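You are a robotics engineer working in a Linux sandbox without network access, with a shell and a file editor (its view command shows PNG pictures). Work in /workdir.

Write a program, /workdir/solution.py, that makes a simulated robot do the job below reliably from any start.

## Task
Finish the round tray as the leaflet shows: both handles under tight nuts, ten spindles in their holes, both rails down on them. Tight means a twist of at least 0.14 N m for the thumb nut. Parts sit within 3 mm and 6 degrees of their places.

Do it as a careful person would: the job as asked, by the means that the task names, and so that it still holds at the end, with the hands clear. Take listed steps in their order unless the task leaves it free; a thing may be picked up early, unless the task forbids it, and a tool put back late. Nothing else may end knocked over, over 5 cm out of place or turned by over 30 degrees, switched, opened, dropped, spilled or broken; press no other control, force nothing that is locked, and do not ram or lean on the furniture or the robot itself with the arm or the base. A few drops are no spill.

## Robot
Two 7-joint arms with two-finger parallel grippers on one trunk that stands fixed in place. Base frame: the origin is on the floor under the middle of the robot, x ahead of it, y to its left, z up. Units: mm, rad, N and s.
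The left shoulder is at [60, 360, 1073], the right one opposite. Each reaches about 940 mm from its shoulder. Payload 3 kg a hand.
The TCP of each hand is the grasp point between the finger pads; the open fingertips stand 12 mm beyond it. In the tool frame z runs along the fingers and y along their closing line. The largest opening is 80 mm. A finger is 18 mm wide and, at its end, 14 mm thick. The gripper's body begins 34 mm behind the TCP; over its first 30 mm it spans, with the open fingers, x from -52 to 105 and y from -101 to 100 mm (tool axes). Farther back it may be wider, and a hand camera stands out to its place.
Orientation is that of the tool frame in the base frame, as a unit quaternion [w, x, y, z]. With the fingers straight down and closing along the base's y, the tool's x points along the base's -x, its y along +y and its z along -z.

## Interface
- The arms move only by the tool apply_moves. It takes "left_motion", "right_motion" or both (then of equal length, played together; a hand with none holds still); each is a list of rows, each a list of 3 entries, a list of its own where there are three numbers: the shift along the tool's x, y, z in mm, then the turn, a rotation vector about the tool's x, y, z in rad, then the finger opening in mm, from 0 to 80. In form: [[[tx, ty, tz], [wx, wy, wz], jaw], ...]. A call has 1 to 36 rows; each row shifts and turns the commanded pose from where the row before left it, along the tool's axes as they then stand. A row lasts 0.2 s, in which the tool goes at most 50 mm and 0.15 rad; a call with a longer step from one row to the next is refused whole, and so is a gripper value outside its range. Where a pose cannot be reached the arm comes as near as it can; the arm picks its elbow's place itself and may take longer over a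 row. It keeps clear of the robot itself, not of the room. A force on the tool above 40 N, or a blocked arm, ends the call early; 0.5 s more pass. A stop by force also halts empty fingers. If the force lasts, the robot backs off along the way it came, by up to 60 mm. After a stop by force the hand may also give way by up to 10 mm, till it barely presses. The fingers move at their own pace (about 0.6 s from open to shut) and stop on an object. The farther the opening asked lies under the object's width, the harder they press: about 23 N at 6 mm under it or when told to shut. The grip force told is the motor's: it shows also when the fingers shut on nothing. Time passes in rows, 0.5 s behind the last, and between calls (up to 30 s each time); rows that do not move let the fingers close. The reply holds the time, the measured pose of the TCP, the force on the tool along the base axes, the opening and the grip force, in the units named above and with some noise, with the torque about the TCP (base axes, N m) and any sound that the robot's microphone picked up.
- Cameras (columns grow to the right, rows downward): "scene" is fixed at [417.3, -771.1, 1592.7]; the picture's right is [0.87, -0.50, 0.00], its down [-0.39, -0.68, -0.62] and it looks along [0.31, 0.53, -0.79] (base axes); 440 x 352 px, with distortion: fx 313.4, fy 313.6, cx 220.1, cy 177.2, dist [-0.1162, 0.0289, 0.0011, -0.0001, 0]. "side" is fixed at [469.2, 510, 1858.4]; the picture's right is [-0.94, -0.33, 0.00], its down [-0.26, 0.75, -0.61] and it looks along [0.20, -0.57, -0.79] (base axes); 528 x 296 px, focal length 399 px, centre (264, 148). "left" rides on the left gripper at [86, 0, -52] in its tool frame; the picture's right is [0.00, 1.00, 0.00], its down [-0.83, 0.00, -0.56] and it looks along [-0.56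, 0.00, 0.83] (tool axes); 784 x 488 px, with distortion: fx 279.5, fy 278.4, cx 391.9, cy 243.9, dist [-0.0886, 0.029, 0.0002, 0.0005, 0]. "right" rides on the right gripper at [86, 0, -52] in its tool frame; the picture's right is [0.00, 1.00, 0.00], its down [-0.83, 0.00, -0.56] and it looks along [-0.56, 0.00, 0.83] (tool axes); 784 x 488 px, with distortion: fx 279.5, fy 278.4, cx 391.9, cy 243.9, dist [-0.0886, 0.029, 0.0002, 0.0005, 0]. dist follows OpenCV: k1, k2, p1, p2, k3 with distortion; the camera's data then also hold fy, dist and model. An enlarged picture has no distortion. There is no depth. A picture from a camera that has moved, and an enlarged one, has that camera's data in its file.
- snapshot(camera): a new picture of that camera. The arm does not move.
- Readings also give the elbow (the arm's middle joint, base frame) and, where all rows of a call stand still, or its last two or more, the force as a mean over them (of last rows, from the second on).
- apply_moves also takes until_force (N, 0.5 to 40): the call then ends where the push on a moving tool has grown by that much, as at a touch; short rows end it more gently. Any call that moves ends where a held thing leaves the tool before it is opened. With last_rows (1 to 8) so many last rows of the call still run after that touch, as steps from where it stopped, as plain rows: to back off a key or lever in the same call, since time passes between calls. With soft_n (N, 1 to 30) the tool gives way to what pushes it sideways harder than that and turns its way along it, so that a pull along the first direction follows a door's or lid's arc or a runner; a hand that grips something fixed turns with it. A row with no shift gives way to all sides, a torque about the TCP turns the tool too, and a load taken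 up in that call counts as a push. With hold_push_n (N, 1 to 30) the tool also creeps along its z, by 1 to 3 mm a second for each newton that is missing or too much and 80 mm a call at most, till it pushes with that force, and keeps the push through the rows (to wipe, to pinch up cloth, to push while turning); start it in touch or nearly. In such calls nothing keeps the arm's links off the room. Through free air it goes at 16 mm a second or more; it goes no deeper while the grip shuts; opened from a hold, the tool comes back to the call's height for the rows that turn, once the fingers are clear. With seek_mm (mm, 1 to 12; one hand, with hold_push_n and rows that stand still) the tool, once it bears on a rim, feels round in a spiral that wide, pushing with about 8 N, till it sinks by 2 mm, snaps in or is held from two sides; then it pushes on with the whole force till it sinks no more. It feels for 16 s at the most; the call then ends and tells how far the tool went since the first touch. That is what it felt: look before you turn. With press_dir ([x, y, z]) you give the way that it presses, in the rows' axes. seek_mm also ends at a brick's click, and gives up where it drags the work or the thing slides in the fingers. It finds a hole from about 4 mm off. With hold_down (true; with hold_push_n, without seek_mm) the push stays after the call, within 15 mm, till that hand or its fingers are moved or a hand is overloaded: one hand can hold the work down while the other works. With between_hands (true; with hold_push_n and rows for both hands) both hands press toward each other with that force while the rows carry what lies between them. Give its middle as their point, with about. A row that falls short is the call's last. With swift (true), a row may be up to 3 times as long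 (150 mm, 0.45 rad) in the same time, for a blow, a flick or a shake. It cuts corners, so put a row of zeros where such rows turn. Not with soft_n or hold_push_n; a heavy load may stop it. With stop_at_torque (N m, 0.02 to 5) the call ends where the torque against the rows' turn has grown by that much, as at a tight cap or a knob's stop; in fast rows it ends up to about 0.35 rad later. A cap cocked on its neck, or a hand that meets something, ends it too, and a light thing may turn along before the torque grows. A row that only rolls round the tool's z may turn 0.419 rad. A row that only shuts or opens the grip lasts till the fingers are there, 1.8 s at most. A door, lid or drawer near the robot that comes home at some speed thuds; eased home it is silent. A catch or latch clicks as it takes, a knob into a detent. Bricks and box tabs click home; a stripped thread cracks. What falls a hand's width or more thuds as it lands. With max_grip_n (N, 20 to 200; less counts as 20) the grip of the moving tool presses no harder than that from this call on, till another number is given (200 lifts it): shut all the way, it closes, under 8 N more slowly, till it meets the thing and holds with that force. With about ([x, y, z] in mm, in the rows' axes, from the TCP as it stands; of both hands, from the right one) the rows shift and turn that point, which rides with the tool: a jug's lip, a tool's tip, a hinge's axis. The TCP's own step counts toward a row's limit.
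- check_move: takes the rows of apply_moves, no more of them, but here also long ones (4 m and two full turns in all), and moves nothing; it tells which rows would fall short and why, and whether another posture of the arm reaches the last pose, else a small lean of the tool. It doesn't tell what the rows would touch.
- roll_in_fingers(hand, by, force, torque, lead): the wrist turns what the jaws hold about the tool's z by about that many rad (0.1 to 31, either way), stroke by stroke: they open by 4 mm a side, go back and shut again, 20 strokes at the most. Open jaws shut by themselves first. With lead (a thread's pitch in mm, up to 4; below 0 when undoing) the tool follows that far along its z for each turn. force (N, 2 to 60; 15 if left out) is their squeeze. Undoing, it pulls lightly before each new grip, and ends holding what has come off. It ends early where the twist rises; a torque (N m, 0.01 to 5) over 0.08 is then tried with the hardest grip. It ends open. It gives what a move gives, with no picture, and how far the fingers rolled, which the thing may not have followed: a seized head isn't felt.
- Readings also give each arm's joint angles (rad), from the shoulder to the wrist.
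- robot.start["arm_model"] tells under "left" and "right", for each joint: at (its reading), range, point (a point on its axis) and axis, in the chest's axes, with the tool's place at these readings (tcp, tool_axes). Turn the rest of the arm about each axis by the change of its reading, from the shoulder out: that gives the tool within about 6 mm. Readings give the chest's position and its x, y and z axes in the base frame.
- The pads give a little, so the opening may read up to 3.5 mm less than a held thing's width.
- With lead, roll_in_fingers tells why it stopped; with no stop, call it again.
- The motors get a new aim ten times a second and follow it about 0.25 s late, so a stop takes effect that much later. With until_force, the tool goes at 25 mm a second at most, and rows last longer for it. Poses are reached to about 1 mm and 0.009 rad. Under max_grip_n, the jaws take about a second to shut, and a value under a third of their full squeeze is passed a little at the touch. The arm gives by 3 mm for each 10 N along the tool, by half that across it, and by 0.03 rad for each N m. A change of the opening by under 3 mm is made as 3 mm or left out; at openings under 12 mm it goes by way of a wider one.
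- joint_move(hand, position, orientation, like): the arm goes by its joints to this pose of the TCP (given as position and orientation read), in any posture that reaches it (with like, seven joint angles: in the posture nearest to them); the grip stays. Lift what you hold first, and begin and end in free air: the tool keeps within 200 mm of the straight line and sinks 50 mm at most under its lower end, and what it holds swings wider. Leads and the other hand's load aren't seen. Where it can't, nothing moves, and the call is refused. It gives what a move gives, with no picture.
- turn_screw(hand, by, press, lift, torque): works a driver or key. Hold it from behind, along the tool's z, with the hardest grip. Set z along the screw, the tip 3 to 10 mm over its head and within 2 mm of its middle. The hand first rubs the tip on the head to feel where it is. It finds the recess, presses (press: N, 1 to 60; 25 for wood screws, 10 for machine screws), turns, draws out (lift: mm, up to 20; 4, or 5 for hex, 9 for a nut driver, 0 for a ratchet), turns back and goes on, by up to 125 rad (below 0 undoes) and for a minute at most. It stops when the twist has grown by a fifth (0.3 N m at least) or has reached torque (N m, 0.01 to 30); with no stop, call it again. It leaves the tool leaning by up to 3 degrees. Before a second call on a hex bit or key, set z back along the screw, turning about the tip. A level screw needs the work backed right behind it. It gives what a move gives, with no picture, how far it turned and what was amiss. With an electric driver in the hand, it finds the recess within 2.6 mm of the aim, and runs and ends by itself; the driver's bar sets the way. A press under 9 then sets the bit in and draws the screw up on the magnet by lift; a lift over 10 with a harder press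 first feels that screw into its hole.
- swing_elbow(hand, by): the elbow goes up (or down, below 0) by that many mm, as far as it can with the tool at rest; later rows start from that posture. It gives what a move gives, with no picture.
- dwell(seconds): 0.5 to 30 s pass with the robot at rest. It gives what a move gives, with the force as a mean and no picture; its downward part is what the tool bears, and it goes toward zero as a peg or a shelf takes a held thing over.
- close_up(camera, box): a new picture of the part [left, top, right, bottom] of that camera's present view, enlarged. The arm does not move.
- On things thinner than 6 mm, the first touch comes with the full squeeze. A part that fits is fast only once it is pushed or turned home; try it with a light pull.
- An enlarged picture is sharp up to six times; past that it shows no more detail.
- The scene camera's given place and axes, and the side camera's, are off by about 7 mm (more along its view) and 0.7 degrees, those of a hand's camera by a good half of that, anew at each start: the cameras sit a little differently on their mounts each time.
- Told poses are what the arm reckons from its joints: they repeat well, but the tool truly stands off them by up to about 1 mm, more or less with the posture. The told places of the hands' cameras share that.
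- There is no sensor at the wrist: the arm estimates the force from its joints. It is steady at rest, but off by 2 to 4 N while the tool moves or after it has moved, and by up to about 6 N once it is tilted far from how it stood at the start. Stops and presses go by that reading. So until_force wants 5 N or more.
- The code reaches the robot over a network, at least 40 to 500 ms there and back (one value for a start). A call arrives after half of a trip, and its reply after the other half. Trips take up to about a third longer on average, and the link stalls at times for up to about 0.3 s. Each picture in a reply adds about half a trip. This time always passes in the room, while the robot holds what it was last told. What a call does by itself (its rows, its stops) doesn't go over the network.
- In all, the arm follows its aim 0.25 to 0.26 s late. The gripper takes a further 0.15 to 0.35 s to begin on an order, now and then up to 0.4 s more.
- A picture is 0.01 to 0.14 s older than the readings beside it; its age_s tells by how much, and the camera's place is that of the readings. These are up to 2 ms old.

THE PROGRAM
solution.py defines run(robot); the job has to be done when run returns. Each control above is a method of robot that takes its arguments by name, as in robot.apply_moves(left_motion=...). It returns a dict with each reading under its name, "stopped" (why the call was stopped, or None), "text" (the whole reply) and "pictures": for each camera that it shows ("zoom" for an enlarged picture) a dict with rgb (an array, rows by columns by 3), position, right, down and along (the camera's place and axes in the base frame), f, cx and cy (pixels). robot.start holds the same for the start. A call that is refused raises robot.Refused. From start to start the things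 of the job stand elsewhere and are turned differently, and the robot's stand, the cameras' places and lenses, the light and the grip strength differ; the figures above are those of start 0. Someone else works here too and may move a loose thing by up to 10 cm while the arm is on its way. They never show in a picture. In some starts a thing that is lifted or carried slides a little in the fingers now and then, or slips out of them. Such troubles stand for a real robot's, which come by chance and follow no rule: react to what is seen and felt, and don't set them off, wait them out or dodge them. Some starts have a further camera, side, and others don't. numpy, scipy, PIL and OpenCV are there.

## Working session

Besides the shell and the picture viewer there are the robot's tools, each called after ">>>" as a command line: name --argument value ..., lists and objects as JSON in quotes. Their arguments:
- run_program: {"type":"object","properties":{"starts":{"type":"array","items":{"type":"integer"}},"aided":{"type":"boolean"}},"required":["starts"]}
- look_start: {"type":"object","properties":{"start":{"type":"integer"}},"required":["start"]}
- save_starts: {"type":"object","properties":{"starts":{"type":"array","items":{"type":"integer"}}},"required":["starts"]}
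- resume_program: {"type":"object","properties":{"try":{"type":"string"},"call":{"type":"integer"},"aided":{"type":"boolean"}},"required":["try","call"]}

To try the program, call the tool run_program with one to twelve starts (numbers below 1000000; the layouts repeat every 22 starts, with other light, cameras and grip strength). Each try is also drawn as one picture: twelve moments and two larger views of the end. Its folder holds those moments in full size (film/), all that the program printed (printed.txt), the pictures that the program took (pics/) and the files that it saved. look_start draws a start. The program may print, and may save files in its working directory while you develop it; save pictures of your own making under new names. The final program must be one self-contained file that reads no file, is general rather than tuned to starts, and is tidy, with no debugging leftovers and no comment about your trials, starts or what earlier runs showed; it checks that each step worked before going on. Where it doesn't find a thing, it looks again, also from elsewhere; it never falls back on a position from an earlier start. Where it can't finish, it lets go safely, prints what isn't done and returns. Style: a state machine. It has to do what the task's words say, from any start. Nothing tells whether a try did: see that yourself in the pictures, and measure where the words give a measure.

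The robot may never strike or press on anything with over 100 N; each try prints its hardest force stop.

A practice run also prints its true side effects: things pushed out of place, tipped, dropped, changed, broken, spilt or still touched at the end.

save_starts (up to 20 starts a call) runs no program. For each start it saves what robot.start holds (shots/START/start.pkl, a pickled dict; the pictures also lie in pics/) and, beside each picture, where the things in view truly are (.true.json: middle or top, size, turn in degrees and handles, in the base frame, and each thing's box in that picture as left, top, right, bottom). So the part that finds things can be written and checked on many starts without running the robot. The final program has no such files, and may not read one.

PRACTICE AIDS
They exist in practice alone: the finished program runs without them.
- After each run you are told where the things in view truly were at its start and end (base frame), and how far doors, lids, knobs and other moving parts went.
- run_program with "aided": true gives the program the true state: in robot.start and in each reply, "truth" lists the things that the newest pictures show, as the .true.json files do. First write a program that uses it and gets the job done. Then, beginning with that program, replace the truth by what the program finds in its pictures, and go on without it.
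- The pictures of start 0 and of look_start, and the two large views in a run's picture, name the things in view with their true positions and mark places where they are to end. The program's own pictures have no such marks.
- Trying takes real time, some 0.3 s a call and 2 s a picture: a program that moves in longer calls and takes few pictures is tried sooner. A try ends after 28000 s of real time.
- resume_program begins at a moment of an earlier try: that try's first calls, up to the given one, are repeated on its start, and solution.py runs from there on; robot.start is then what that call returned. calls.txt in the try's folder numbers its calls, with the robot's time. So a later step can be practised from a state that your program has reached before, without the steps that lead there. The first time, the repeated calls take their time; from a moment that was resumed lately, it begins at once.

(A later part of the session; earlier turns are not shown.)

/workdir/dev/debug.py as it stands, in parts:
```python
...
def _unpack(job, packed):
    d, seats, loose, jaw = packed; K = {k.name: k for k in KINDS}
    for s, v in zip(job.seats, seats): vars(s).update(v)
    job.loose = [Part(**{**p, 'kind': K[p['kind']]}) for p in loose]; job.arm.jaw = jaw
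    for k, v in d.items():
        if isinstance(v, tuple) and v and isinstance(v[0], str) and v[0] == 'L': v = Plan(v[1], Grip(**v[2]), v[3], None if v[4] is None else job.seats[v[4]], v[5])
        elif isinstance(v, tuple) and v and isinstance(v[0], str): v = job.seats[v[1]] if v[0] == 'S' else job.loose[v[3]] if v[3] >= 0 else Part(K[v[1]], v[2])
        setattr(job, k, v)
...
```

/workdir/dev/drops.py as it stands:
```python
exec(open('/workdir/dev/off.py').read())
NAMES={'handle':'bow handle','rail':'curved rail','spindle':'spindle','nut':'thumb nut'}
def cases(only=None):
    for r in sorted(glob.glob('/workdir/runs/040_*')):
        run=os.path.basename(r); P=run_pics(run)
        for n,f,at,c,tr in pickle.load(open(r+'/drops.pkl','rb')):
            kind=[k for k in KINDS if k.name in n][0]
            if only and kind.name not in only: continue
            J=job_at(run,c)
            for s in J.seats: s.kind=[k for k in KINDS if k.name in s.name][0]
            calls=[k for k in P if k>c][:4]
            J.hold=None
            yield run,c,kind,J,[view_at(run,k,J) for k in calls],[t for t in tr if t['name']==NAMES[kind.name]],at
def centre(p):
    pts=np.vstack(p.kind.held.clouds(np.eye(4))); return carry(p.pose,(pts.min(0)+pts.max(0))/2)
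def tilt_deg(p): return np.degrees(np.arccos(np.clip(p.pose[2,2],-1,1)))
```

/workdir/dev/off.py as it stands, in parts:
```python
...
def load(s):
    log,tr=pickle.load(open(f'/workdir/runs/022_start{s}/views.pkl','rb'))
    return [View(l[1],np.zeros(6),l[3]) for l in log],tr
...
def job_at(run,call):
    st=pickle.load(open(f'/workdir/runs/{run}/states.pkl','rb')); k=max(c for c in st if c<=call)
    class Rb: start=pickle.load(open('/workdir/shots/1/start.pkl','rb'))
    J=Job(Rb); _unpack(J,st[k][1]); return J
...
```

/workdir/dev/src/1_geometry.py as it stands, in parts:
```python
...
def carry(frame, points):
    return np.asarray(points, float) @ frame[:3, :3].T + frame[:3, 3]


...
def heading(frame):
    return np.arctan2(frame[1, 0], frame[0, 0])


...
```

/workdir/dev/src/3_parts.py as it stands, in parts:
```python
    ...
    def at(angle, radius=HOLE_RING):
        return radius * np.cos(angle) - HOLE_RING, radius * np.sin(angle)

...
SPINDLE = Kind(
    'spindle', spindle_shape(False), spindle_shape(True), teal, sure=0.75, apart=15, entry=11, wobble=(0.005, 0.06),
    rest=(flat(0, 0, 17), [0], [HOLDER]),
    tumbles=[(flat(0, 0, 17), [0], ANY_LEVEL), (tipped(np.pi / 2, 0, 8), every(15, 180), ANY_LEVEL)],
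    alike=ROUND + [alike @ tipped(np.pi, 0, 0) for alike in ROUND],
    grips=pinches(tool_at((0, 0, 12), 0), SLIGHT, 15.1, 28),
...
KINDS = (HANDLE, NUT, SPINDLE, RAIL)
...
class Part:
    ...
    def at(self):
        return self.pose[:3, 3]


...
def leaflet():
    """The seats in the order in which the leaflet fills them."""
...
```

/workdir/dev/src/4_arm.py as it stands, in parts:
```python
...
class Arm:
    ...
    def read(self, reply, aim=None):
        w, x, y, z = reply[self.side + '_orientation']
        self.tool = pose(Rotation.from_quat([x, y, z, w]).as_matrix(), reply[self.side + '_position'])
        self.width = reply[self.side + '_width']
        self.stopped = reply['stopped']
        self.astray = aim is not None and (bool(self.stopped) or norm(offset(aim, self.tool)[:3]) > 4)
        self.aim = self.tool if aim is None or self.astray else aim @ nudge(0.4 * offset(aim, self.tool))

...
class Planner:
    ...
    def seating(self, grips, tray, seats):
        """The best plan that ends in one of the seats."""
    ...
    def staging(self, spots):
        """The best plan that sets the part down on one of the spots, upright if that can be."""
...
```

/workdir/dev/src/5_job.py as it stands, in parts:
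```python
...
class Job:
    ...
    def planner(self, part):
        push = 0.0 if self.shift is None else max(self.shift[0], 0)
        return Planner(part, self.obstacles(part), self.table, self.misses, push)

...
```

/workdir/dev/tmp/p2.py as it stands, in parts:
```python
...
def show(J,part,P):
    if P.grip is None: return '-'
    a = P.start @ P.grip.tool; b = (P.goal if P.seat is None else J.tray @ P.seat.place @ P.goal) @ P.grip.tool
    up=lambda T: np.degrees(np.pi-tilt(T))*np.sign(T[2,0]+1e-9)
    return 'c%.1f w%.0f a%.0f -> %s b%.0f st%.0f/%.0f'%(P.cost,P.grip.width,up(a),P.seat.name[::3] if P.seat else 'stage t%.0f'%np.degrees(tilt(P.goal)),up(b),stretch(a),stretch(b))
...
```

```bash
cd /workdir; cat > dev/tmp/p3.py <<'E'
__name__='x'
exec(open('/workdir/dev/tmp/p2.py').read())
seen=set()
for run,c,kn,n,packed in pickle.load(open(sys.argv[1],'rb')):
    J=job_at(run,c); _unpack(J,packed)
    for s in J.seats: s.kind=[k for k in KINDS if k.name in s.name][0]
    if (run[-2:],c)==('42',277): print([(p.kind.name,p.at.round()) for p in J.loose])
    new=J.loose[n:]; J.loose=J.loose[:n]
    J.seats=leaflet(); k0={'handle':0,'nut':2,'spindle':13,'rail':17}[kn]
    for s in J.seats[:k0]: s.filled=s.done=True
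    J.shift=None
    for part in new:
        key=(run,tuple((part.at/12).round()))
        if key in seen: continue
        seen.add(key); t=time.time(); J.loose.append(part); seat=J.seats[k0]; kind=part.kind; pl=J.planner(part)
        P=pl.seating(kind.grips,J.tray,[seat])
        if P.grip is None and kind is SPINDLE: P=pl.seating(kind.rescues,J.tray,[s for s in J.seats if s.kind is kind and not s.filled])
        if P.grip is None: P=pl.staging(carry(J.tray,SPOTS))
        print(run[-2:],kn[0],centre(part).round(),'t%d h%d'%(tilt_deg(part),np.degrees(heading(part.pose))),show(J,part,P),'%.0fs'%(time.time()-t),flush=True); J.loose.remove(part)
E
(nohup python3 dev/tmp/p3.py /tmp/fa.pkl > /tmp/o1.txt 2>&1 &) ; timeout 570 python3 dev/tmp/p3.py /tmp/fb.pkl > /tmp/o2.txt 2>&1; sleep 60; cat /tmp/o2.txt; cat /tmp/o1.txt
```

```text
29 h [ 765. -429.  770.] t19 h-103 c2.6 w9 a-9 -> ltal b10 st632/624 0s
29 h [ 792. -511.  758.] t10 h79 c0.8 w9 a10 -> ltal b0 st659/654 0s
29 r [ 768. -509.  752.] t40 h75 - 2s
30 h [ 773. -531.  757.] t8 h-147 c0.7 w9 a2 -> ltal b-7 st656/682 0s
30 n [ 689. -109.  730.] t0 h161 c2.2 w19 a-3 -> nre t b-3 st606/595 1s
30 n [561. -96. 729.] t89 h-90 c15.8 w20 a0 -> stage t90 b0 st496/626 0s
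31 n [650. -13. 740.] t90 h14 - 0s
32 n [ 724. -101.  734.] t0 h-142 - 9s
33 h [ 750. -444.  770.] t31 h-116 c4.2 w9 a-26 -> ltal b10 st543/611 0s
33 n [594.  43. 729.] t90 h164 - 0s
33 n [ 710. -100.  729.] t90 h0 - 0s
33 n [709. -99. 729.] t89 h62 - 0s
34 n [ 621. -115.  730.] t90 h-174 c15.9 w20 a0 -> stage t90 b0 st540/626 0s
37 h [ 770. -446.  770.] t26 h66 c2.2 w9 a-27 -> ltal b0 st688/655 0s
42 h [ 770. -437.  743.] t25 h179 c5.0 w77 a-15 -> stage t9 b-32 st649/529 1s
42 n [ 582. -182.  730.] t89 h-43 c16.1 w19 a-2 -> stage t92 b0 st479/531 0s
29 s [ 766. -187.  768.] t89 h-39 c16.6 w15 a-3 -> stage t87 b0 st661/623 1s
29 s [ 749. -214.  768.] t89 h-37 c16.0 w15 a-1 -> stage t92 b0 st623/619 1s
29 s [ 749. -370.  768.] t90 h-157 - 0s
29 s [ 784. -179.  768.] t89 h-50 c17.8 w15 a-2 -> stage t87 b0 st675/623 1s
29 s [704. -88. 749.] t0 h112 c0.0 w15 a0 -> nrpd  b0 st621/505 0s
29 s [ 819. -161.  768.] t90 h121 c17.5 w55 a0 -> stage t90 b0 st698/579 3s
30 s [ 717. -106.  748.] t0 h-41 c1.5 w15 a1 -> nrpd  b0 st627/509 4s
30 s [ 786. -216.  788.] t0 h2 c0.1 w15 a1 -> nrpd  b0 st657/509 0s
30 s [ 787. -216.  788.] t0 h18 c0.0 w15 a1 -> nrpd  b0 st658/509 0s
30 s [746. -94. 731.] t73 h69 - 0s
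30 s [787. 214. 749.] t88 h-90 - 0s
30 s [661. -39. 739.] t9 h-25 c2.4 w15 a-1 -> nrpd  b9 st609/493 8s
30 s [ 859. -121.  727.] t86 h49 - 0s
30 s [ 761. -102.  727.] t93 h-133 - 0s
31 s [ 773. -234.  767.] t88 h-88 - 1s
31 s [ 638. -168.  764.] t110 h90 - 1s
31 s [634.  39. 769.] t0 h-11 c0.1 w15 a-1 -> nrpd  b0 st619/493 0s
31 s [ 633. -212.  728.] t122 h79 - 1s
31 s [614. -12. 749.] t90 h133 c6.2 w15 a43 -> nrpd  b-46 st575/489 0s
31 s [ 774. -235.  767.] t88 h-88 - 1s
31 s [711. -13. 749.] t90 h132 c7.6 w15 a48 -> nrpd  b-41 st650/485 0s
32 s [ 764. -183.  767.] t89 h-32 c16.1 w15 a2 -> stage t92 b0 st649/632 1s
32 s [ 753. -219.  768.] t91 h164 c7.9 w15 a34 -> nrpd  b-55 st546/455 0s
32 s [ 767. -128.  767.] t88 h-62 c16.8 w55 a1 -> stage t90 b0 st667/539 4s
32 s [ 804. -202.  767.] t89 h-68 c17.4 w55 a0 -> stage t90 b0 st673/537 4s
32 s [804. -92. 748.] t0 h-95 - 9s
33 s [651. 113. 762.] t26 h89 c1.9 w15 a3 -> nrpd  b-24 st685/496 0s
33 s [651. 114. 761.] t27 h90 c2.0 w15 a0 -> nrpd  b-28 st680/498 0s
33 s [773. -96. 727.] t89 h2 - 0s
33 s [ 811. -203.  767.] t89 h-34 c17.3 w15 a-3 -> stage t87 b0 st667/609 1s
33 s [745. 114. 761.] t29 h89 c4.7 w15 a-18 -> nrpd  b-38 st705/432 0s
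34 s [679.  12. 748.] t89 h-79 c16.9 w55 a1 -> stage t90 b0 st639/533 4s
34 s [ 760. -204.  768.] t90 h-110 c16.1 w15 a2 -> stage t92 b0 st631/527 1s
34 s [566.  65. 741.] t85 h89 - 0s
34 s [ 590. -144.  728.] t88 h-66 c15.9 w15 a-0 -> stage t92 b0 st502/529 2s
34 s [800. -43. 769.] t0 h94 c1.4 w15 a-7 -> nrpd  b-7 st700/495 0s
34 s [773.  13. 748.] t90 h99 c7.1 w15 a40 -> nrpd  b-50 st703/533 0s
37 s [ 753. -163.  768.] t90 h102 c17.3 w55 a0 -> stage t90 b0 st633/583 3s
37 s [551.  90. 740.] t76 h9 - 0s
37 s [800. -14. 749.] t90 h111 - 0s
37 s [766. -43. 749.] t89 h75 c17.5 w15 a2 -> stage t92 b0 st688/628 0s
37 s [648.  88. 740.] t75 h7 c8.6 w15 a49 -> nrpd  b-55 st576/462 0s
[('nut', array([543.,  35., 729.])), ('nut', array([537., -14., 729.])), ('nut', array([550.,  85., 729.])), ('nut', array([558., 136., 729.])), ('spindle', array([607., 117., 758.])), ('handle', array([ 771., -276.,  760.])), ('handle', array([ 621., -403.,  720.])), ('spindle', array([698., -26., 758.])), ('spindle', array([644., -19., 758.])), ('spindle', array([ 615., -267.,  758.])), ('spindle', array([707.,  38., 758.]))]
42 s [565. 110. 743.] t66 h-8 - 1s
42 s [ 829. -205.  767.] t88 h-78 - 0s
42 s [ 674. -186.  768.] t90 h170 c17.1 w55 a1 -> stage t90 b0 st558/534 2s
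42 s [ 782. -258.  768.] t89 h-42 - 0s
42 s [ 674. -186.  768.] t88 h-8 c17.5 w55 a2 -> stage t90 b0 st550/534 3s
42 s [653. 105. 741.] t69 h-6 - 0s
```

```bash
cd /workdir; wc -l dev/src/*.py; cat dev/src/1_geometry.py dev/src/3_parts.py
```

```text
  112 dev/src/1_geometry.py
  231 dev/src/2_vision.py
  236 dev/src/3_parts.py
  184 dev/src/4_arm.py
  745 dev/src/5_job.py
 1508 total
"""Finishes the round tray in the leaflet's order: handles, nuts, far spindles and rail, near spindles and rail.

The right arm does the work and sees with its hand camera; the left arm keeps out of the way.
Poses are 4 x 4 matrices in the base frame unless said otherwise. Units are mm, rad and N.
"""
from dataclasses import dataclass
from enum import Enum, auto
from functools import cache
from itertools import islice, product

import cv2
import numpy as np
from numpy.linalg import inv, norm
from scipy.spatial.transform import Rotation

# ---------------------------------------------------------------- geometry

SHOULDER = np.array([60.0, -360.0, 1073.0])
FINGERS_DOWN = np.diag([-1.0, 1.0, -1.0])
UP = np.array([0.0, 0.0, 1.0])


def turn(vector):
    return Rotation.from_rotvec(vector).as_matrix()


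def pose(rotation, position=(0, 0, 0)):
    out = np.eye(4)
    out[:3, :3], out[:3, 3] = rotation, position
    return out


def flat(x, y, z, yaw=0.0):
    return pose(turn([0, 0, yaw]), (x, y, z))


def nudge(six):
    """The pose given by a shift and a rotation vector."""
    return pose(turn(six[3:]), six[:3])


def offset(start, end):
    """The shift and the rotation vector that lead from one pose to another, in the axes of the first."""
    step = inv(start) @ end
    return np.concatenate([step[:3, 3], Rotation.from_matrix(step[:3, :3]).as_rotvec()])


def carry(frame, points):
    return np.asarray(points, float) @ frame[:3, :3].T + frame[:3, 3]


def raised(frame, height):
    return flat(0, 0, height) @ frame


def swung(frame, vector, point):
    """The pose, turned by a rotation vector about a point."""
    return pose(turn(vector), point) @ flat(*-point) @ frame


def tilt(frame):
    return np.arccos(np.clip(frame[2, 2], -1, 1))


def heading(frame):
    return np.arctan2(frame[1, 0], frame[0, 0])


def bearing(point):
    """The direction in which a point lies from the right shoulder."""
    return np.arctan2(point[1] - SHOULDER[1], point[0] - SHOULDER[0])


def tool_at(position, yaw, lean=(0, 0)):
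    """Fingers down, turned by yaw, then leaning so that they point along the level vector lean."""
    return pose(turn([lean[1], -lean[0], 0]) @ turn([0, 0, yaw]) @ FINGERS_DOWN, position)


def yaw_and_lean(tool):
    """The inverse of tool_at, with the yaw counted so that the wrist need not pass its stop."""
    along = tool[:3, 2]
    level = max(np.hypot(along[0], along[1]), 1e-9)
    lean = along[:2] / level * np.arctan2(level, -along[2])
    yaw = heading(turn([-lean[1], lean[0], 0]) @ tool[:3, :3] @ FINGERS_DOWN)
    stop = bearing(tool[:3, 3]) - 2.3
    return stop + (yaw - stop) % (2 * np.pi), lean


def between(start, end, step):
    """The poses of the tool on the straight way from one to another, a row apart."""
    first, last = (np.hstack([frame[:3, 3], *yaw_and_lean(frame)]) for frame in (start, end))
    way = last - first
    count = int(np.ceil(max(norm(way[:3]) / step, (abs(way[3]) + norm(way[4:])) / 0.13, 1) - 1e-6))
    return [tool_at(at[:3], at[3], at[4:]) for at in np.linspace(first, last, count + 1)[1:]]


def backed(tool, distance):
    """The tool, drawn back as steeply as it can be without moving along its closing line."""
    way = UP - tool[2, 1] * tool[:3, 1]
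    return flat(*distance * way / norm(way)) @ tool


def ring(radius, z=0.0, count=32, centre=(0, 0)):
    angles = np.arange(count) * 2 * np.pi / count
    return np.column_stack([centre[0] + radius * np.cos(angles), centre[1] + radius * np.sin(angles),
                            np.full(count, float(z))])


def block(xs, ys, zs):
    return np.array(list(product(xs, ys, zs)), float)


# ---------------------------------------------------------------- the kit

DARK, PALE = (-0.33, -0.34, -0.33), (0.33, 0.34, 0.33)
TEAL, BRASS, PIN = (-1.0, 0.4, 0.0), (0.35, 0.0, -1.0), (0.6, 0.0, -1.0)

# The tray's own frame lies in the middle of its top, with x toward the far row of holes.
TRAY_RADIUS, TRAY_HEIGHT, HOLE_RING, STUD_HEIGHT = 160.0, 39.5, 143.0, 16.0
ROW = np.radians([-40, -20, 0, 20, 40])
HOLES = [(side * HOLE_RING * np.cos(angle), side * HOLE_RING * np.sin(angle)) for side in (1, -1) for angle in ROW]
TRAY_HOLES = [(ring(4.25, 0, 24, hole), DARK) for hole in HOLES]
ONE_HOLE = Shape(rims=[(ring(4.25, 0, 24), DARK)])
TRAY_EDGE = [(ring(TRAY_RADIUS, 0, 200), PALE)]


def turned(profile, tone):
    return [(np.vstack([ring(*lower), ring(*upper)]), tone) for lower, upper in zip(profile, profile[1:])]


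def spindle_shape(lower_pin):
    """About its middle, along z."""
    half = [(8, 0), (7.7, 4.6), (5.0, 10.2), (8, 12), (8, 17)]
    pin = [(4, 17), (4, 26.4), (2.85, 28)]
    solids = turned(half, TEAL) + turned([(r, -z) for r, z in half], TEAL) + turned(pin, None)
    return Shape(solids + (turned([(r, -z) for r, z in pin], PIN) if lower_pin else []))


def handle_shape():
    """From the middle between its feet, along x."""
    solids = [(np.vstack([ring(10.9, z, 32, (side * x, 0)) for z in (0, 2.5) for x in (36, 59)]), DARK)
              for side in (1, -1)]
    path = [(34, 2.5, 0)] + [(15 + 19 * np.cos(a), 14.3 + 19 * np.sin(a), a) for a in np.linspace(0, np.pi / 2, 5)]
    path += [(-x, z, np.pi - a) for x, z, a in path[::-1]]
    hoops = [carry(pose(turn([0, -a, 0]), (x, 0, z)), ring(5, 0, 16)) for x, z, a in path]
    solids += [(np.vstack(pair), DARK) for pair in zip(hoops, hoops[1:])]
    return Shape(solids, [(ring(3.75, 2.5, 24, (side * 58, 0)), PALE) for side in (1, -1)])


def rail_shape():
    """From under its middle hole, with x out of the bend."""
    def at(angle, radius=HOLE_RING):
        return radius * np.cos(angle) - HOLE_RING, radius * np.sin(angle)

    angles = np.radians(np.linspace(-42, 42, 17))
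    cuts = [np.array([(*at(a, HOLE_RING + w), z) for w in (-9.9, 9.9) for z in (0.7, 13.3)]) for a in angles]
    solids = [(np.vstack(pair), DARK) for pair in zip(cuts, cuts[1:])]
    solids += [(np.vstack([ring(9.9, z, 32, at(a)) for z in (0.7, 13.3)]), DARK) for a in angles[[0, -1]]]
    return Shape(solids, [(ring(4.7, 13.5, 24, at(a)), DARK) for a in ROW])


def nut_shape():
    """From its underside, along z."""
    return Shape(turned([(7.3, 0), (7, 2), (7, 4.5), (10.2, 7.5), (10.2, 17.3), (7, 20), (1, 21)], BRASS))


def ramp(value, low, high):
    return np.clip((value - low) / (high - low), 0, 1)


def ratio(rgb, upper, lower):
    return np.log((rgb[..., upper] + 8) / (rgb[..., lower] + 8))


def white(rgb):
    return rgb[..., 2] / 255


def dark(rgb):
    green = cv2.GaussianBlur(rgb[..., 1], (0, 0), 1) + 1
    return ramp(green / cv2.morphologyEx(green, cv2.MORPH_CLOSE, np.ones((61, 61))), 0.8, 0.45)


def teal(rgb):
    return ramp(ratio(rgb, 1, 0), 0.0, 0.25) * ramp(ratio(rgb, 2, 1), -0.4, -0.25)


def brass(rgb):
    yellow = cv2.GaussianBlur(np.minimum(ratio(rgb, 0, 2), ratio(rgb, 1, 2)), (0, 0), 1)
    yellower = ramp(cv2.morphologyEx(yellow, cv2.MORPH_TOPHAT, np.ones((61, 61))), 0.2, 0.5)
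    return cv2.morphologyEx(yellower, cv2.MORPH_CLOSE, np.ones((9, 9)))


def every(degrees, span=360):
    return np.radians(np.arange(0, span, degrees))


@dataclass(eq=False)
class Grip:
    tool: np.ndarray        # in the part's axes
    width: float            # the opening that is read when it holds
    jaw: float              # the opening with which the part is approached and let go
    dislike: float


def pinches(middle, pitches, width, jaw, dislike=0.0, pad=(0, 0)):
    """Grips that pitch about the closing line of a tool's pose, and hold with that point (x, z) of the pads."""
    return [Grip(middle @ nudge([0, 0, 0, 0, pitch, 0]) @ flat(-pad[0], 0, -pad[1]), width, jaw, dislike)
            for pitch in pitches]


@dataclass(eq=False)
class Kind:
    name: str
    shape: Shape            # as it shows where it rests
    held: Shape             # as it shows in the air
    tint: object            # tells for each pixel how like the part's colour it is
    sure: float             # the share of its outline that must be borne out
    rest: tuple             # how it is laid out: a pose, the turns that differ, and the levels over the table
    tumbles: list           # the same for the ways in which it may lie after a fall
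    apart: float            # the least distance between two of them
    alike: list             # the turns that leave it the same
    grips: list             # those for taking it as it is laid out
    rescues: list           # those for taking it after a fall
    stances: list           # the tilts at which it may be set down, each with a slack
    entry: float            # how far over its seat it first meets it
    wobble: tuple           # how far it is apt to lean in the fingers, along and about their closing line

    def __post_init__(self):
        self.clouds = [cloud for cloud, tone in self.shape.solids if tone is not None]
        self.within = np.array([cloud.mean(0) for cloud in self.clouds])

    def middle(self, where):
        points = np.vstack(self.held.clouds(where))
        return (points.min(0) + points.max(0)) / 2

    def bottom(self, where):
        return np.vstack(self.held.clouds(where))[:, 2].min()

    def stencils(self, rest, turns, levels):
        """For each turn and level: its pose, the middles of its solids, and points close round its footprint."""
        footprint = np.full((300, 300), 255, np.uint8)
        for cloud in self.clouds:
            corners = (carry(rest, cloud)[:, :2] + 150).round().astype(np.int32)
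            cv2.fillConvexPoly(footprint, cv2.convexHull(corners), 0)
        grown = (cv2.distanceTransform(footprint, cv2.DIST_L2, 5) < 6).astype(np.uint8)
        border = cv2.findContours(grown, cv2.RETR_EXTERNAL, cv2.CHAIN_APPROX_NONE)[0][0][:, 0] - 150.0
        border = border[::max(len(border) // 20, 8)]
        middles = carry(rest, self.within)
        nearest = norm(border[:, None] - middles[None, :, :2], axis=2).argmin(1)
        around = carry(inv(rest), np.column_stack([border, middles[nearest, 2]]))
        return [(flat(0, 0, level, yaw) @ rest, self.within, around) for level in levels for yaw in turns]


def tipped(about_x, about_y, height):
    return pose(turn([about_x, about_y, 0]), (0, 0, height))


BOARD, HOLDER = 9.0, 21.0
LEVELS, ANY_LEVEL = (0.0, BOARD, HOLDER, TRAY_HEIGHT), np.arange(0, 55, 7)
ROUND = [flat(0, 0, 0, yaw) for yaw in every(15)]
NUT_WIDTH, NUT_JAW = 19.3, 31.0
SLIGHT, STEEP = sorted(np.arange(-11, 12) * 0.06, key=abs), np.arange(-22, 23) * 0.08
ENDWISE = tipped(np.pi / 2, 0, 0)

HANDLE = Kind(
    'handle', handle_shape(), handle_shape(), dark, sure=0.72, apart=25, entry=15, wobble=(0.04, 0.03),
    rest=(flat(0, 0, 0), every(5, 180), LEVELS),
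    tumbles=[(lying, every(8), ANY_LEVEL)
             for lying in (flat(0, 0, 0), tipped(0, 0.45, 20), tipped(0.6, 0, 6), tipped(1.75, 0, 10.9))],
    alike=[flat(0, 0, 0), flat(0, 0, 0, np.pi)],
    grips=pinches(tool_at((0, 0, 26.5), 0), SLIGHT, 9.4, 26),
    rescues=pinches(tool_at((0, 0, 19), np.pi / 2), STEEP[abs(STEEP) > 0.7], 77, 80, pad=(-5.5, 7.8))
    + [grip for roll in STEEP[::2]
       for grip in pinches(tool_at((0, 0, 33.3), 0, (0, roll)), (0, -0.3, 0.3), 9.4, 20, pad=(0, 10))],
    stances=[(0, 0.45), (1.75, 0.2)])
NUT = Kind(
    'nut', nut_shape(), nut_shape(), brass, sure=0.65, apart=18, entry=4.8, wobble=(0.005, 0.015),
    rest=(flat(0, 0, 0), [0], LEVELS),
    tumbles=[(flat(0, 0, 0), [0], LEVELS), (tipped(np.pi / 2, 0, 10.2), every(30), LEVELS)],
    alike=ROUND,
    grips=pinches(tool_at((0, 0, 17), 0), SLIGHT, NUT_WIDTH, NUT_JAW),
    rescues=pinches(tool_at((0, 0, 14), 0), STEEP, NUT_WIDTH, NUT_JAW, pad=(-3, 8))
    + pinches(raised(ENDWISE, 10.5), [0], 20.3, NUT_JAW, pad=(0, 8)),
    stances=[(0, 0.27), (np.pi / 2, 0.1)])
SPINDLE = Kind(
    'spindle', spindle_shape(False), spindle_shape(True), teal, sure=0.75, apart=15, entry=11, wobble=(0.005, 0.06),
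    rest=(flat(0, 0, 17), [0], [HOLDER]),
    tumbles=[(flat(0, 0, 17), [0], ANY_LEVEL), (tipped(np.pi / 2, 0, 8), every(15, 180), ANY_LEVEL)],
    alike=ROUND + [alike @ tipped(np.pi, 0, 0) for alike in ROUND],
    grips=pinches(tool_at((0, 0, 12), 0), SLIGHT, 15.1, 28),
    rescues=pinches(tool_at((0, 0, 10), 0), STEEP, 15.1, 28, pad=(-5.5, 7.8))
    + pinches(ENDWISE, [0], 55.3, 68, pad=(-5.5, 7.8)),
    stances=[(np.pi / 2, 0.06)])
RAIL_GRIPS = [grip for a, side in product(np.radians([0, -10, 10, -20, 20]), (1, -1)) for grip in pinches(
    tool_at((HOLE_RING * (np.cos(a) - 1), HOLE_RING * np.sin(a), 15.5), a + side * np.pi / 2),
    SLIGHT, 20.2, 32, 2 * abs(a))]
RAIL = Kind(
    'rail', rail_shape(), rail_shape(), dark, sure=0.76, apart=22, entry=11, wobble=(0.007, 0.03),
    rest=(flat(0, 0, 0), every(4), LEVELS),
    tumbles=[(flat(0, 0, 0), every(6), np.arange(0, 92, 7))],
    alike=[flat(0, 0, 0)], grips=RAIL_GRIPS, rescues=[], stances=[(0, 0.06)])
KINDS = (HANDLE, NUT, SPINDLE, RAIL)

NUT_SET_ON, NUT_DOWN, PITCH, NUT_TWIST = 10.0, 4.0, 1.0, 0.145


@dataclass(eq=False)
class Part:
    kind: Kind
    pose: np.ndarray

    @property
    def at(self):
        return self.pose[:3, 3]


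@dataclass(eq=False)
class Seat:
    name: str
    kind: Kind
    place: np.ndarray       # in the tray's frame
    filled: bool = False
    done: bool = False
    tries: int = 0
    bias: float = None      # by how much the camera overrates the height of its nut


def board_under(points, margins, height):
    """Points on the top of an oblong board that stands out by two margins round some things, the long way first."""
    middle, size, degrees = cv2.minAreaRect(np.float32(points)[:, :2].copy())
    halves = np.array(size) / 2 + (margins if size[0] > size[1] else margins[::-1])
    top = block(*(np.linspace(-half, half, int(half / 2.5)) for half in halves), [height])
    return carry(flat(*middle, 0, np.radians(degrees)), top)


def leaflet():
    """The seats in the order in which the leaflet fills them."""
    sides = (('left', 122), ('right', -122))
    seats = [Seat(f'{side} handle', HANDLE, flat(0, y, 0)) for side, y in sides]
    seats += [Seat(f'{row} {side} nut', NUT, flat(x, y, NUT_SET_ON))
              for row, x in (('near', -58), ('far', 58)) for side, y in sides]
    for row, holes, yaw in (('far', HOLES[:5], 0), ('near', HOLES[5:], np.pi)):
        seats += [Seat(f'{row} spindle {k + 1}', SPINDLE, flat(*hole, 17)) for k, hole in enumerate(holes)]
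        seats.append(Seat(f'{row} rail', RAIL, flat(*holes[2], 34, yaw)))
    return seats
```

```bash
cd /workdir; cat dev/src/4_arm.py
```

```text
# ---------------------------------------------------------------- the arm

class Arm:
    """One arm. It keeps track of the commanded pose and turns goals into rows."""

    def __init__(self, robot, side):
        self.robot, self.side, self.jaw = robot, side, 80.0
        self.read(robot.start)

    def read(self, reply, aim=None):
        w, x, y, z = reply[self.side + '_orientation']
        self.tool = pose(Rotation.from_quat([x, y, z, w]).as_matrix(), reply[self.side + '_position'])
        self.width = reply[self.side + '_width']
        self.stopped = reply['stopped']
        self.astray = aim is not None and (bool(self.stopped) or norm(offset(aim, self.tool)[:3]) > 4)
        self.aim = self.tool if aim is None or self.astray else aim @ nudge(0.4 * offset(aim, self.tool))

    def play(self, steps, jaws, **guard):
        """Plays steps (shift and turn) with their openings, one a row. Tells whether the arm got to the end."""
        for first in range(0, len(steps), 36):
            rows, aim = [], self.aim
            for step, jaw in zip(steps[first:first + 36], jaws[first:]):
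                rows.append([step[:3].tolist(), step[3:].tolist(), float(jaw)])
                aim = aim @ nudge(step)
            self.jaw = rows[-1][2]
            self.read(self.robot.apply_moves(**{self.side + '_motion': rows}, **guard), aim)
            if self.astray:
                return False
        return True

    def move(self, *goals, step=30.0, jaw=None, rest=0, **guard):
        """Goes to the goals one after the other, along straight lines, and then rests for so many rows."""
        steps, aim = [], self.aim
        for goal in goals:
            for waypoint in between(aim, goal, step):
                exact = offset(aim, waypoint)
                steps.append(np.concatenate([exact[:3].round(1), exact[3:].round(3)]))
                aim = aim @ nudge(steps[-1])
        steps += [np.zeros(6)] * rest
        return self.play(steps, [self.jaw if jaw is None else jaw] * len(steps), **guard)

    def set_jaw(self, jaw, **guard):
        return self.move(jaw=jaw, rest=2, **guard)


# ---------------------------------------------------------------- choosing how to hold

FINGERTIPS, FINGERS = 13.0, slice(6)


@cache
def hand_boxes(jaw):
    """The hand in the tool's axes, as the low and the high corners of boxes."""
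    half = jaw / 2
    finger = [((-9.5, half, -11), (9.5, half + 14.5, FINGERTIPS)), ((-11, half + 5, -18), (11, half + 22, -11)),
              ((-12, half + 5, -34), (12, half + 26, -18))]
    other = [((x0, -y1, z0), (x1, -y0, z1)) for (x0, y0, z0), (x1, y1, z1) in finger]
    body, back = ((-20, -105, -112), (20, 105, -34)), ((-52, -18, -100), (-20, 18, -45))
    camera, wrist = ((20, -15, -100), (105, 15, -49)), ((-48, -90, -260), (48, 90, -105))
    return np.array([*finger, *other, body, back, camera, wrist], float)


def lowest(tool, jaw, boxes=slice(None)):
    """The height of the hand's lowest point."""
    return tool[2, 3] + (hand_boxes(jaw)[boxes] * tool[2, :3]).min(1).sum(1).min()


def stretch(tool):
    """How far the arm is stretched, from the shoulder to the wrist."""
    way = tool[:3, 3] - 207 * tool[:3, 2] - SHOULDER
    along = way @ tool[:3, 2]
    return np.hypot(along, norm(way - along * tool[:3, 2]) - 88)


def strain(tool):
    """How awkward a pose is for the arm: endless where it is out of reach."""
    length = stretch(tool)
    if length > 706 or tool[2, 2] > -np.cos(1.0):
        return np.inf
    yaw, lean = yaw_and_lean(tool)
    roll = yaw - bearing(tool[:3, 3])
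    if not -1.9 < roll < 3.55:
        return np.inf
    return 4 * norm(lean) + 0.05 * abs(roll - 1.5) + 0.06 * max(length - 694, 0)


def crowding(tool, jaw, obstacles, target):
    """How close the hand comes to the obstacles on its way down, and how much they hide the target."""
    boxes = hand_boxes(jaw)
    points = carry(inv(tool), np.vstack([obstacles[obstacles[:, 2] > tool[2, 3] - 70 + rise] - rise * UP
                                         for rise in (0, 15, 30, 50)]))[:, None]
    gap = norm(np.maximum(np.maximum(boxes[:, 0] - points, points - boxes[:, 1]), 0), axis=2).min(initial=50)
    if gap < 2.5:
        return np.inf
    sight = carry(raised(tool, 20), CAMERA[:3, 3]) - target
    along = (obstacles - target) @ sight / norm(sight)
    beside = norm(np.cross(obstacles - target, sight / norm(sight)), axis=1)[along > 12].min(initial=50)
    return 0.025 * max(11 - gap, 0) ** 2 + 0.1 * max(12 - beside, 0)


@dataclass(eq=False)
class Plan:
    cost: float = np.inf
    grip: Grip = None
    start: np.ndarray = None    # the part's pose, as the grip counts it
    seat: Seat = None           # the seat that it goes to, if any
    goal: np.ndarray = None     # its turn in that seat, or else the pose in which it is set down


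class Planner:
    """Chooses how to take a part and where to bring it. It shuns the poses in which the tool has missed."""

    def __init__(self, part, obstacles, table, misses, push):
        self.part, self.kind, self.floor = part, part.kind, part.kind.bottom(part.pose)
        self.obstacles, self.table, self.misses, self.push = obstacles, table, misses, push

    def round_about(self, point, floor):
        """The obstacles near a point, without the floor right under it."""
        distances = norm(self.obstacles - point, axis=1)
        return self.obstacles[(distances < 220) & ((self.obstacles[:, 2] > floor + 3) | (distances > 55))]

    def best(self, poses, grip, near, floor, push=0.0, bound=np.inf):
        """The cost and the index of that pose of the part which suits a grip best."""
        options = [(strain(flat(push, 0, 0) @ tool), index, tool)
                   for index, tool in enumerate(where @ grip.tool for where in poses)
                   if lowest(tool, grip.jaw, FINGERS) > floor + 1.5 and lowest(tool, grip.jaw) > self.table + 1.5]
        best = bound, None
        for cost, index, tool in sorted(options):
            if cost < best[0]:
                cost += crowding(tool, grip.jaw, near, carry(tool, (0, 0, 10)))
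                cost += 4 * sum(norm((tool - miss)[:3] * (1, 1, 1, 0.03)) < 0.7 for miss in self.misses)
                best = (cost, index) if cost < best[0] else best
        return best

    def taking(self, grip):
        starts = [self.part.pose @ alike for alike in self.kind.alike]
        cost, index = self.best(starts, grip, self.round_about(self.part.at, self.floor), self.floor, self.push)
        return Plan() if index is None else Plan(cost + grip.dislike, grip, starts[index])

    def holding(self):
        """The best plan that only takes hold."""
        return min(map(self.taking, self.kind.grips), key=lambda plan: plan.cost)

    def seating(self, grips, tray, seats):
        """The best plan that ends in one of the seats."""
        best = Plan()
        for grip in grips:
            lean = np.pi - tilt(grip.tool)
            plan = self.taking(grip) if lean < 1 and 4 * lean + grip.dislike < best.cost else Plan()
            for seat in seats if plan.cost < best.cost else ():
                goals = [tray @ seat.place @ alike for alike in self.kind.alike]
                near = self.round_about(goals[0][:3, 3], -np.inf)
                cost, index = self.best(goals, grip, near, self.table, bound=best.cost - plan.cost)
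                if index is not None:
                    best = Plan(plan.cost + cost, grip, plan.start, seat, self.kind.alike[index])
        return best

    def staging(self, spots):
        """The best plan that sets the part down on one of the spots, upright if that can be."""
        best = Plan()
        plans = sorted(map(self.taking, self.kind.grips + self.kind.rescues), key=lambda plan: plan.cost)
        for spot in spots:
            near = self.round_about(spot, spot[2])
            standing = near[near[:, 2] > spot[2] + 3, :2]
            for plan in plans:
                for dislike, stance in self.stances(plan.grip) if plan.cost < best.cost else ():
                    spare = best.cost - plan.cost - dislike
                    goals = [flat(*spot, yaw) @ stance for yaw in every(30) if spare > 0]
                    goals = [goal for goal in goals if self.clears(goal, standing)]
                    cost, index = self.best(goals, plan.grip, near, spot[2], bound=spare)
                    if index is not None:
                        best = Plan(plan.cost + dislike + cost, plan.grip, plan.start, None, goals[index])
        return best

    def stances(self, grip):
        """The poses, over the origin, in which the part can be let go, each after how much that is disliked."""
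        for lean, (angle, slack) in product(np.arange(-12, 13) * 0.08, self.kind.stances):
            where = tool_at((0, 0, 0), 0, (lean, 0)) @ inv(grip.tool)
            if abs(tilt(where) - angle) < slack:
                foot = np.array([*self.kind.middle(where)[:2], self.kind.bottom(where)])
                yield 10 * angle + 6 * abs(tilt(where) - angle), flat(*-foot) @ where

    def clears(self, goal, standing):
        return norm(standing[:, None] - carry(goal, self.kind.within)[:, :2], axis=2).min(initial=50) > 24
```

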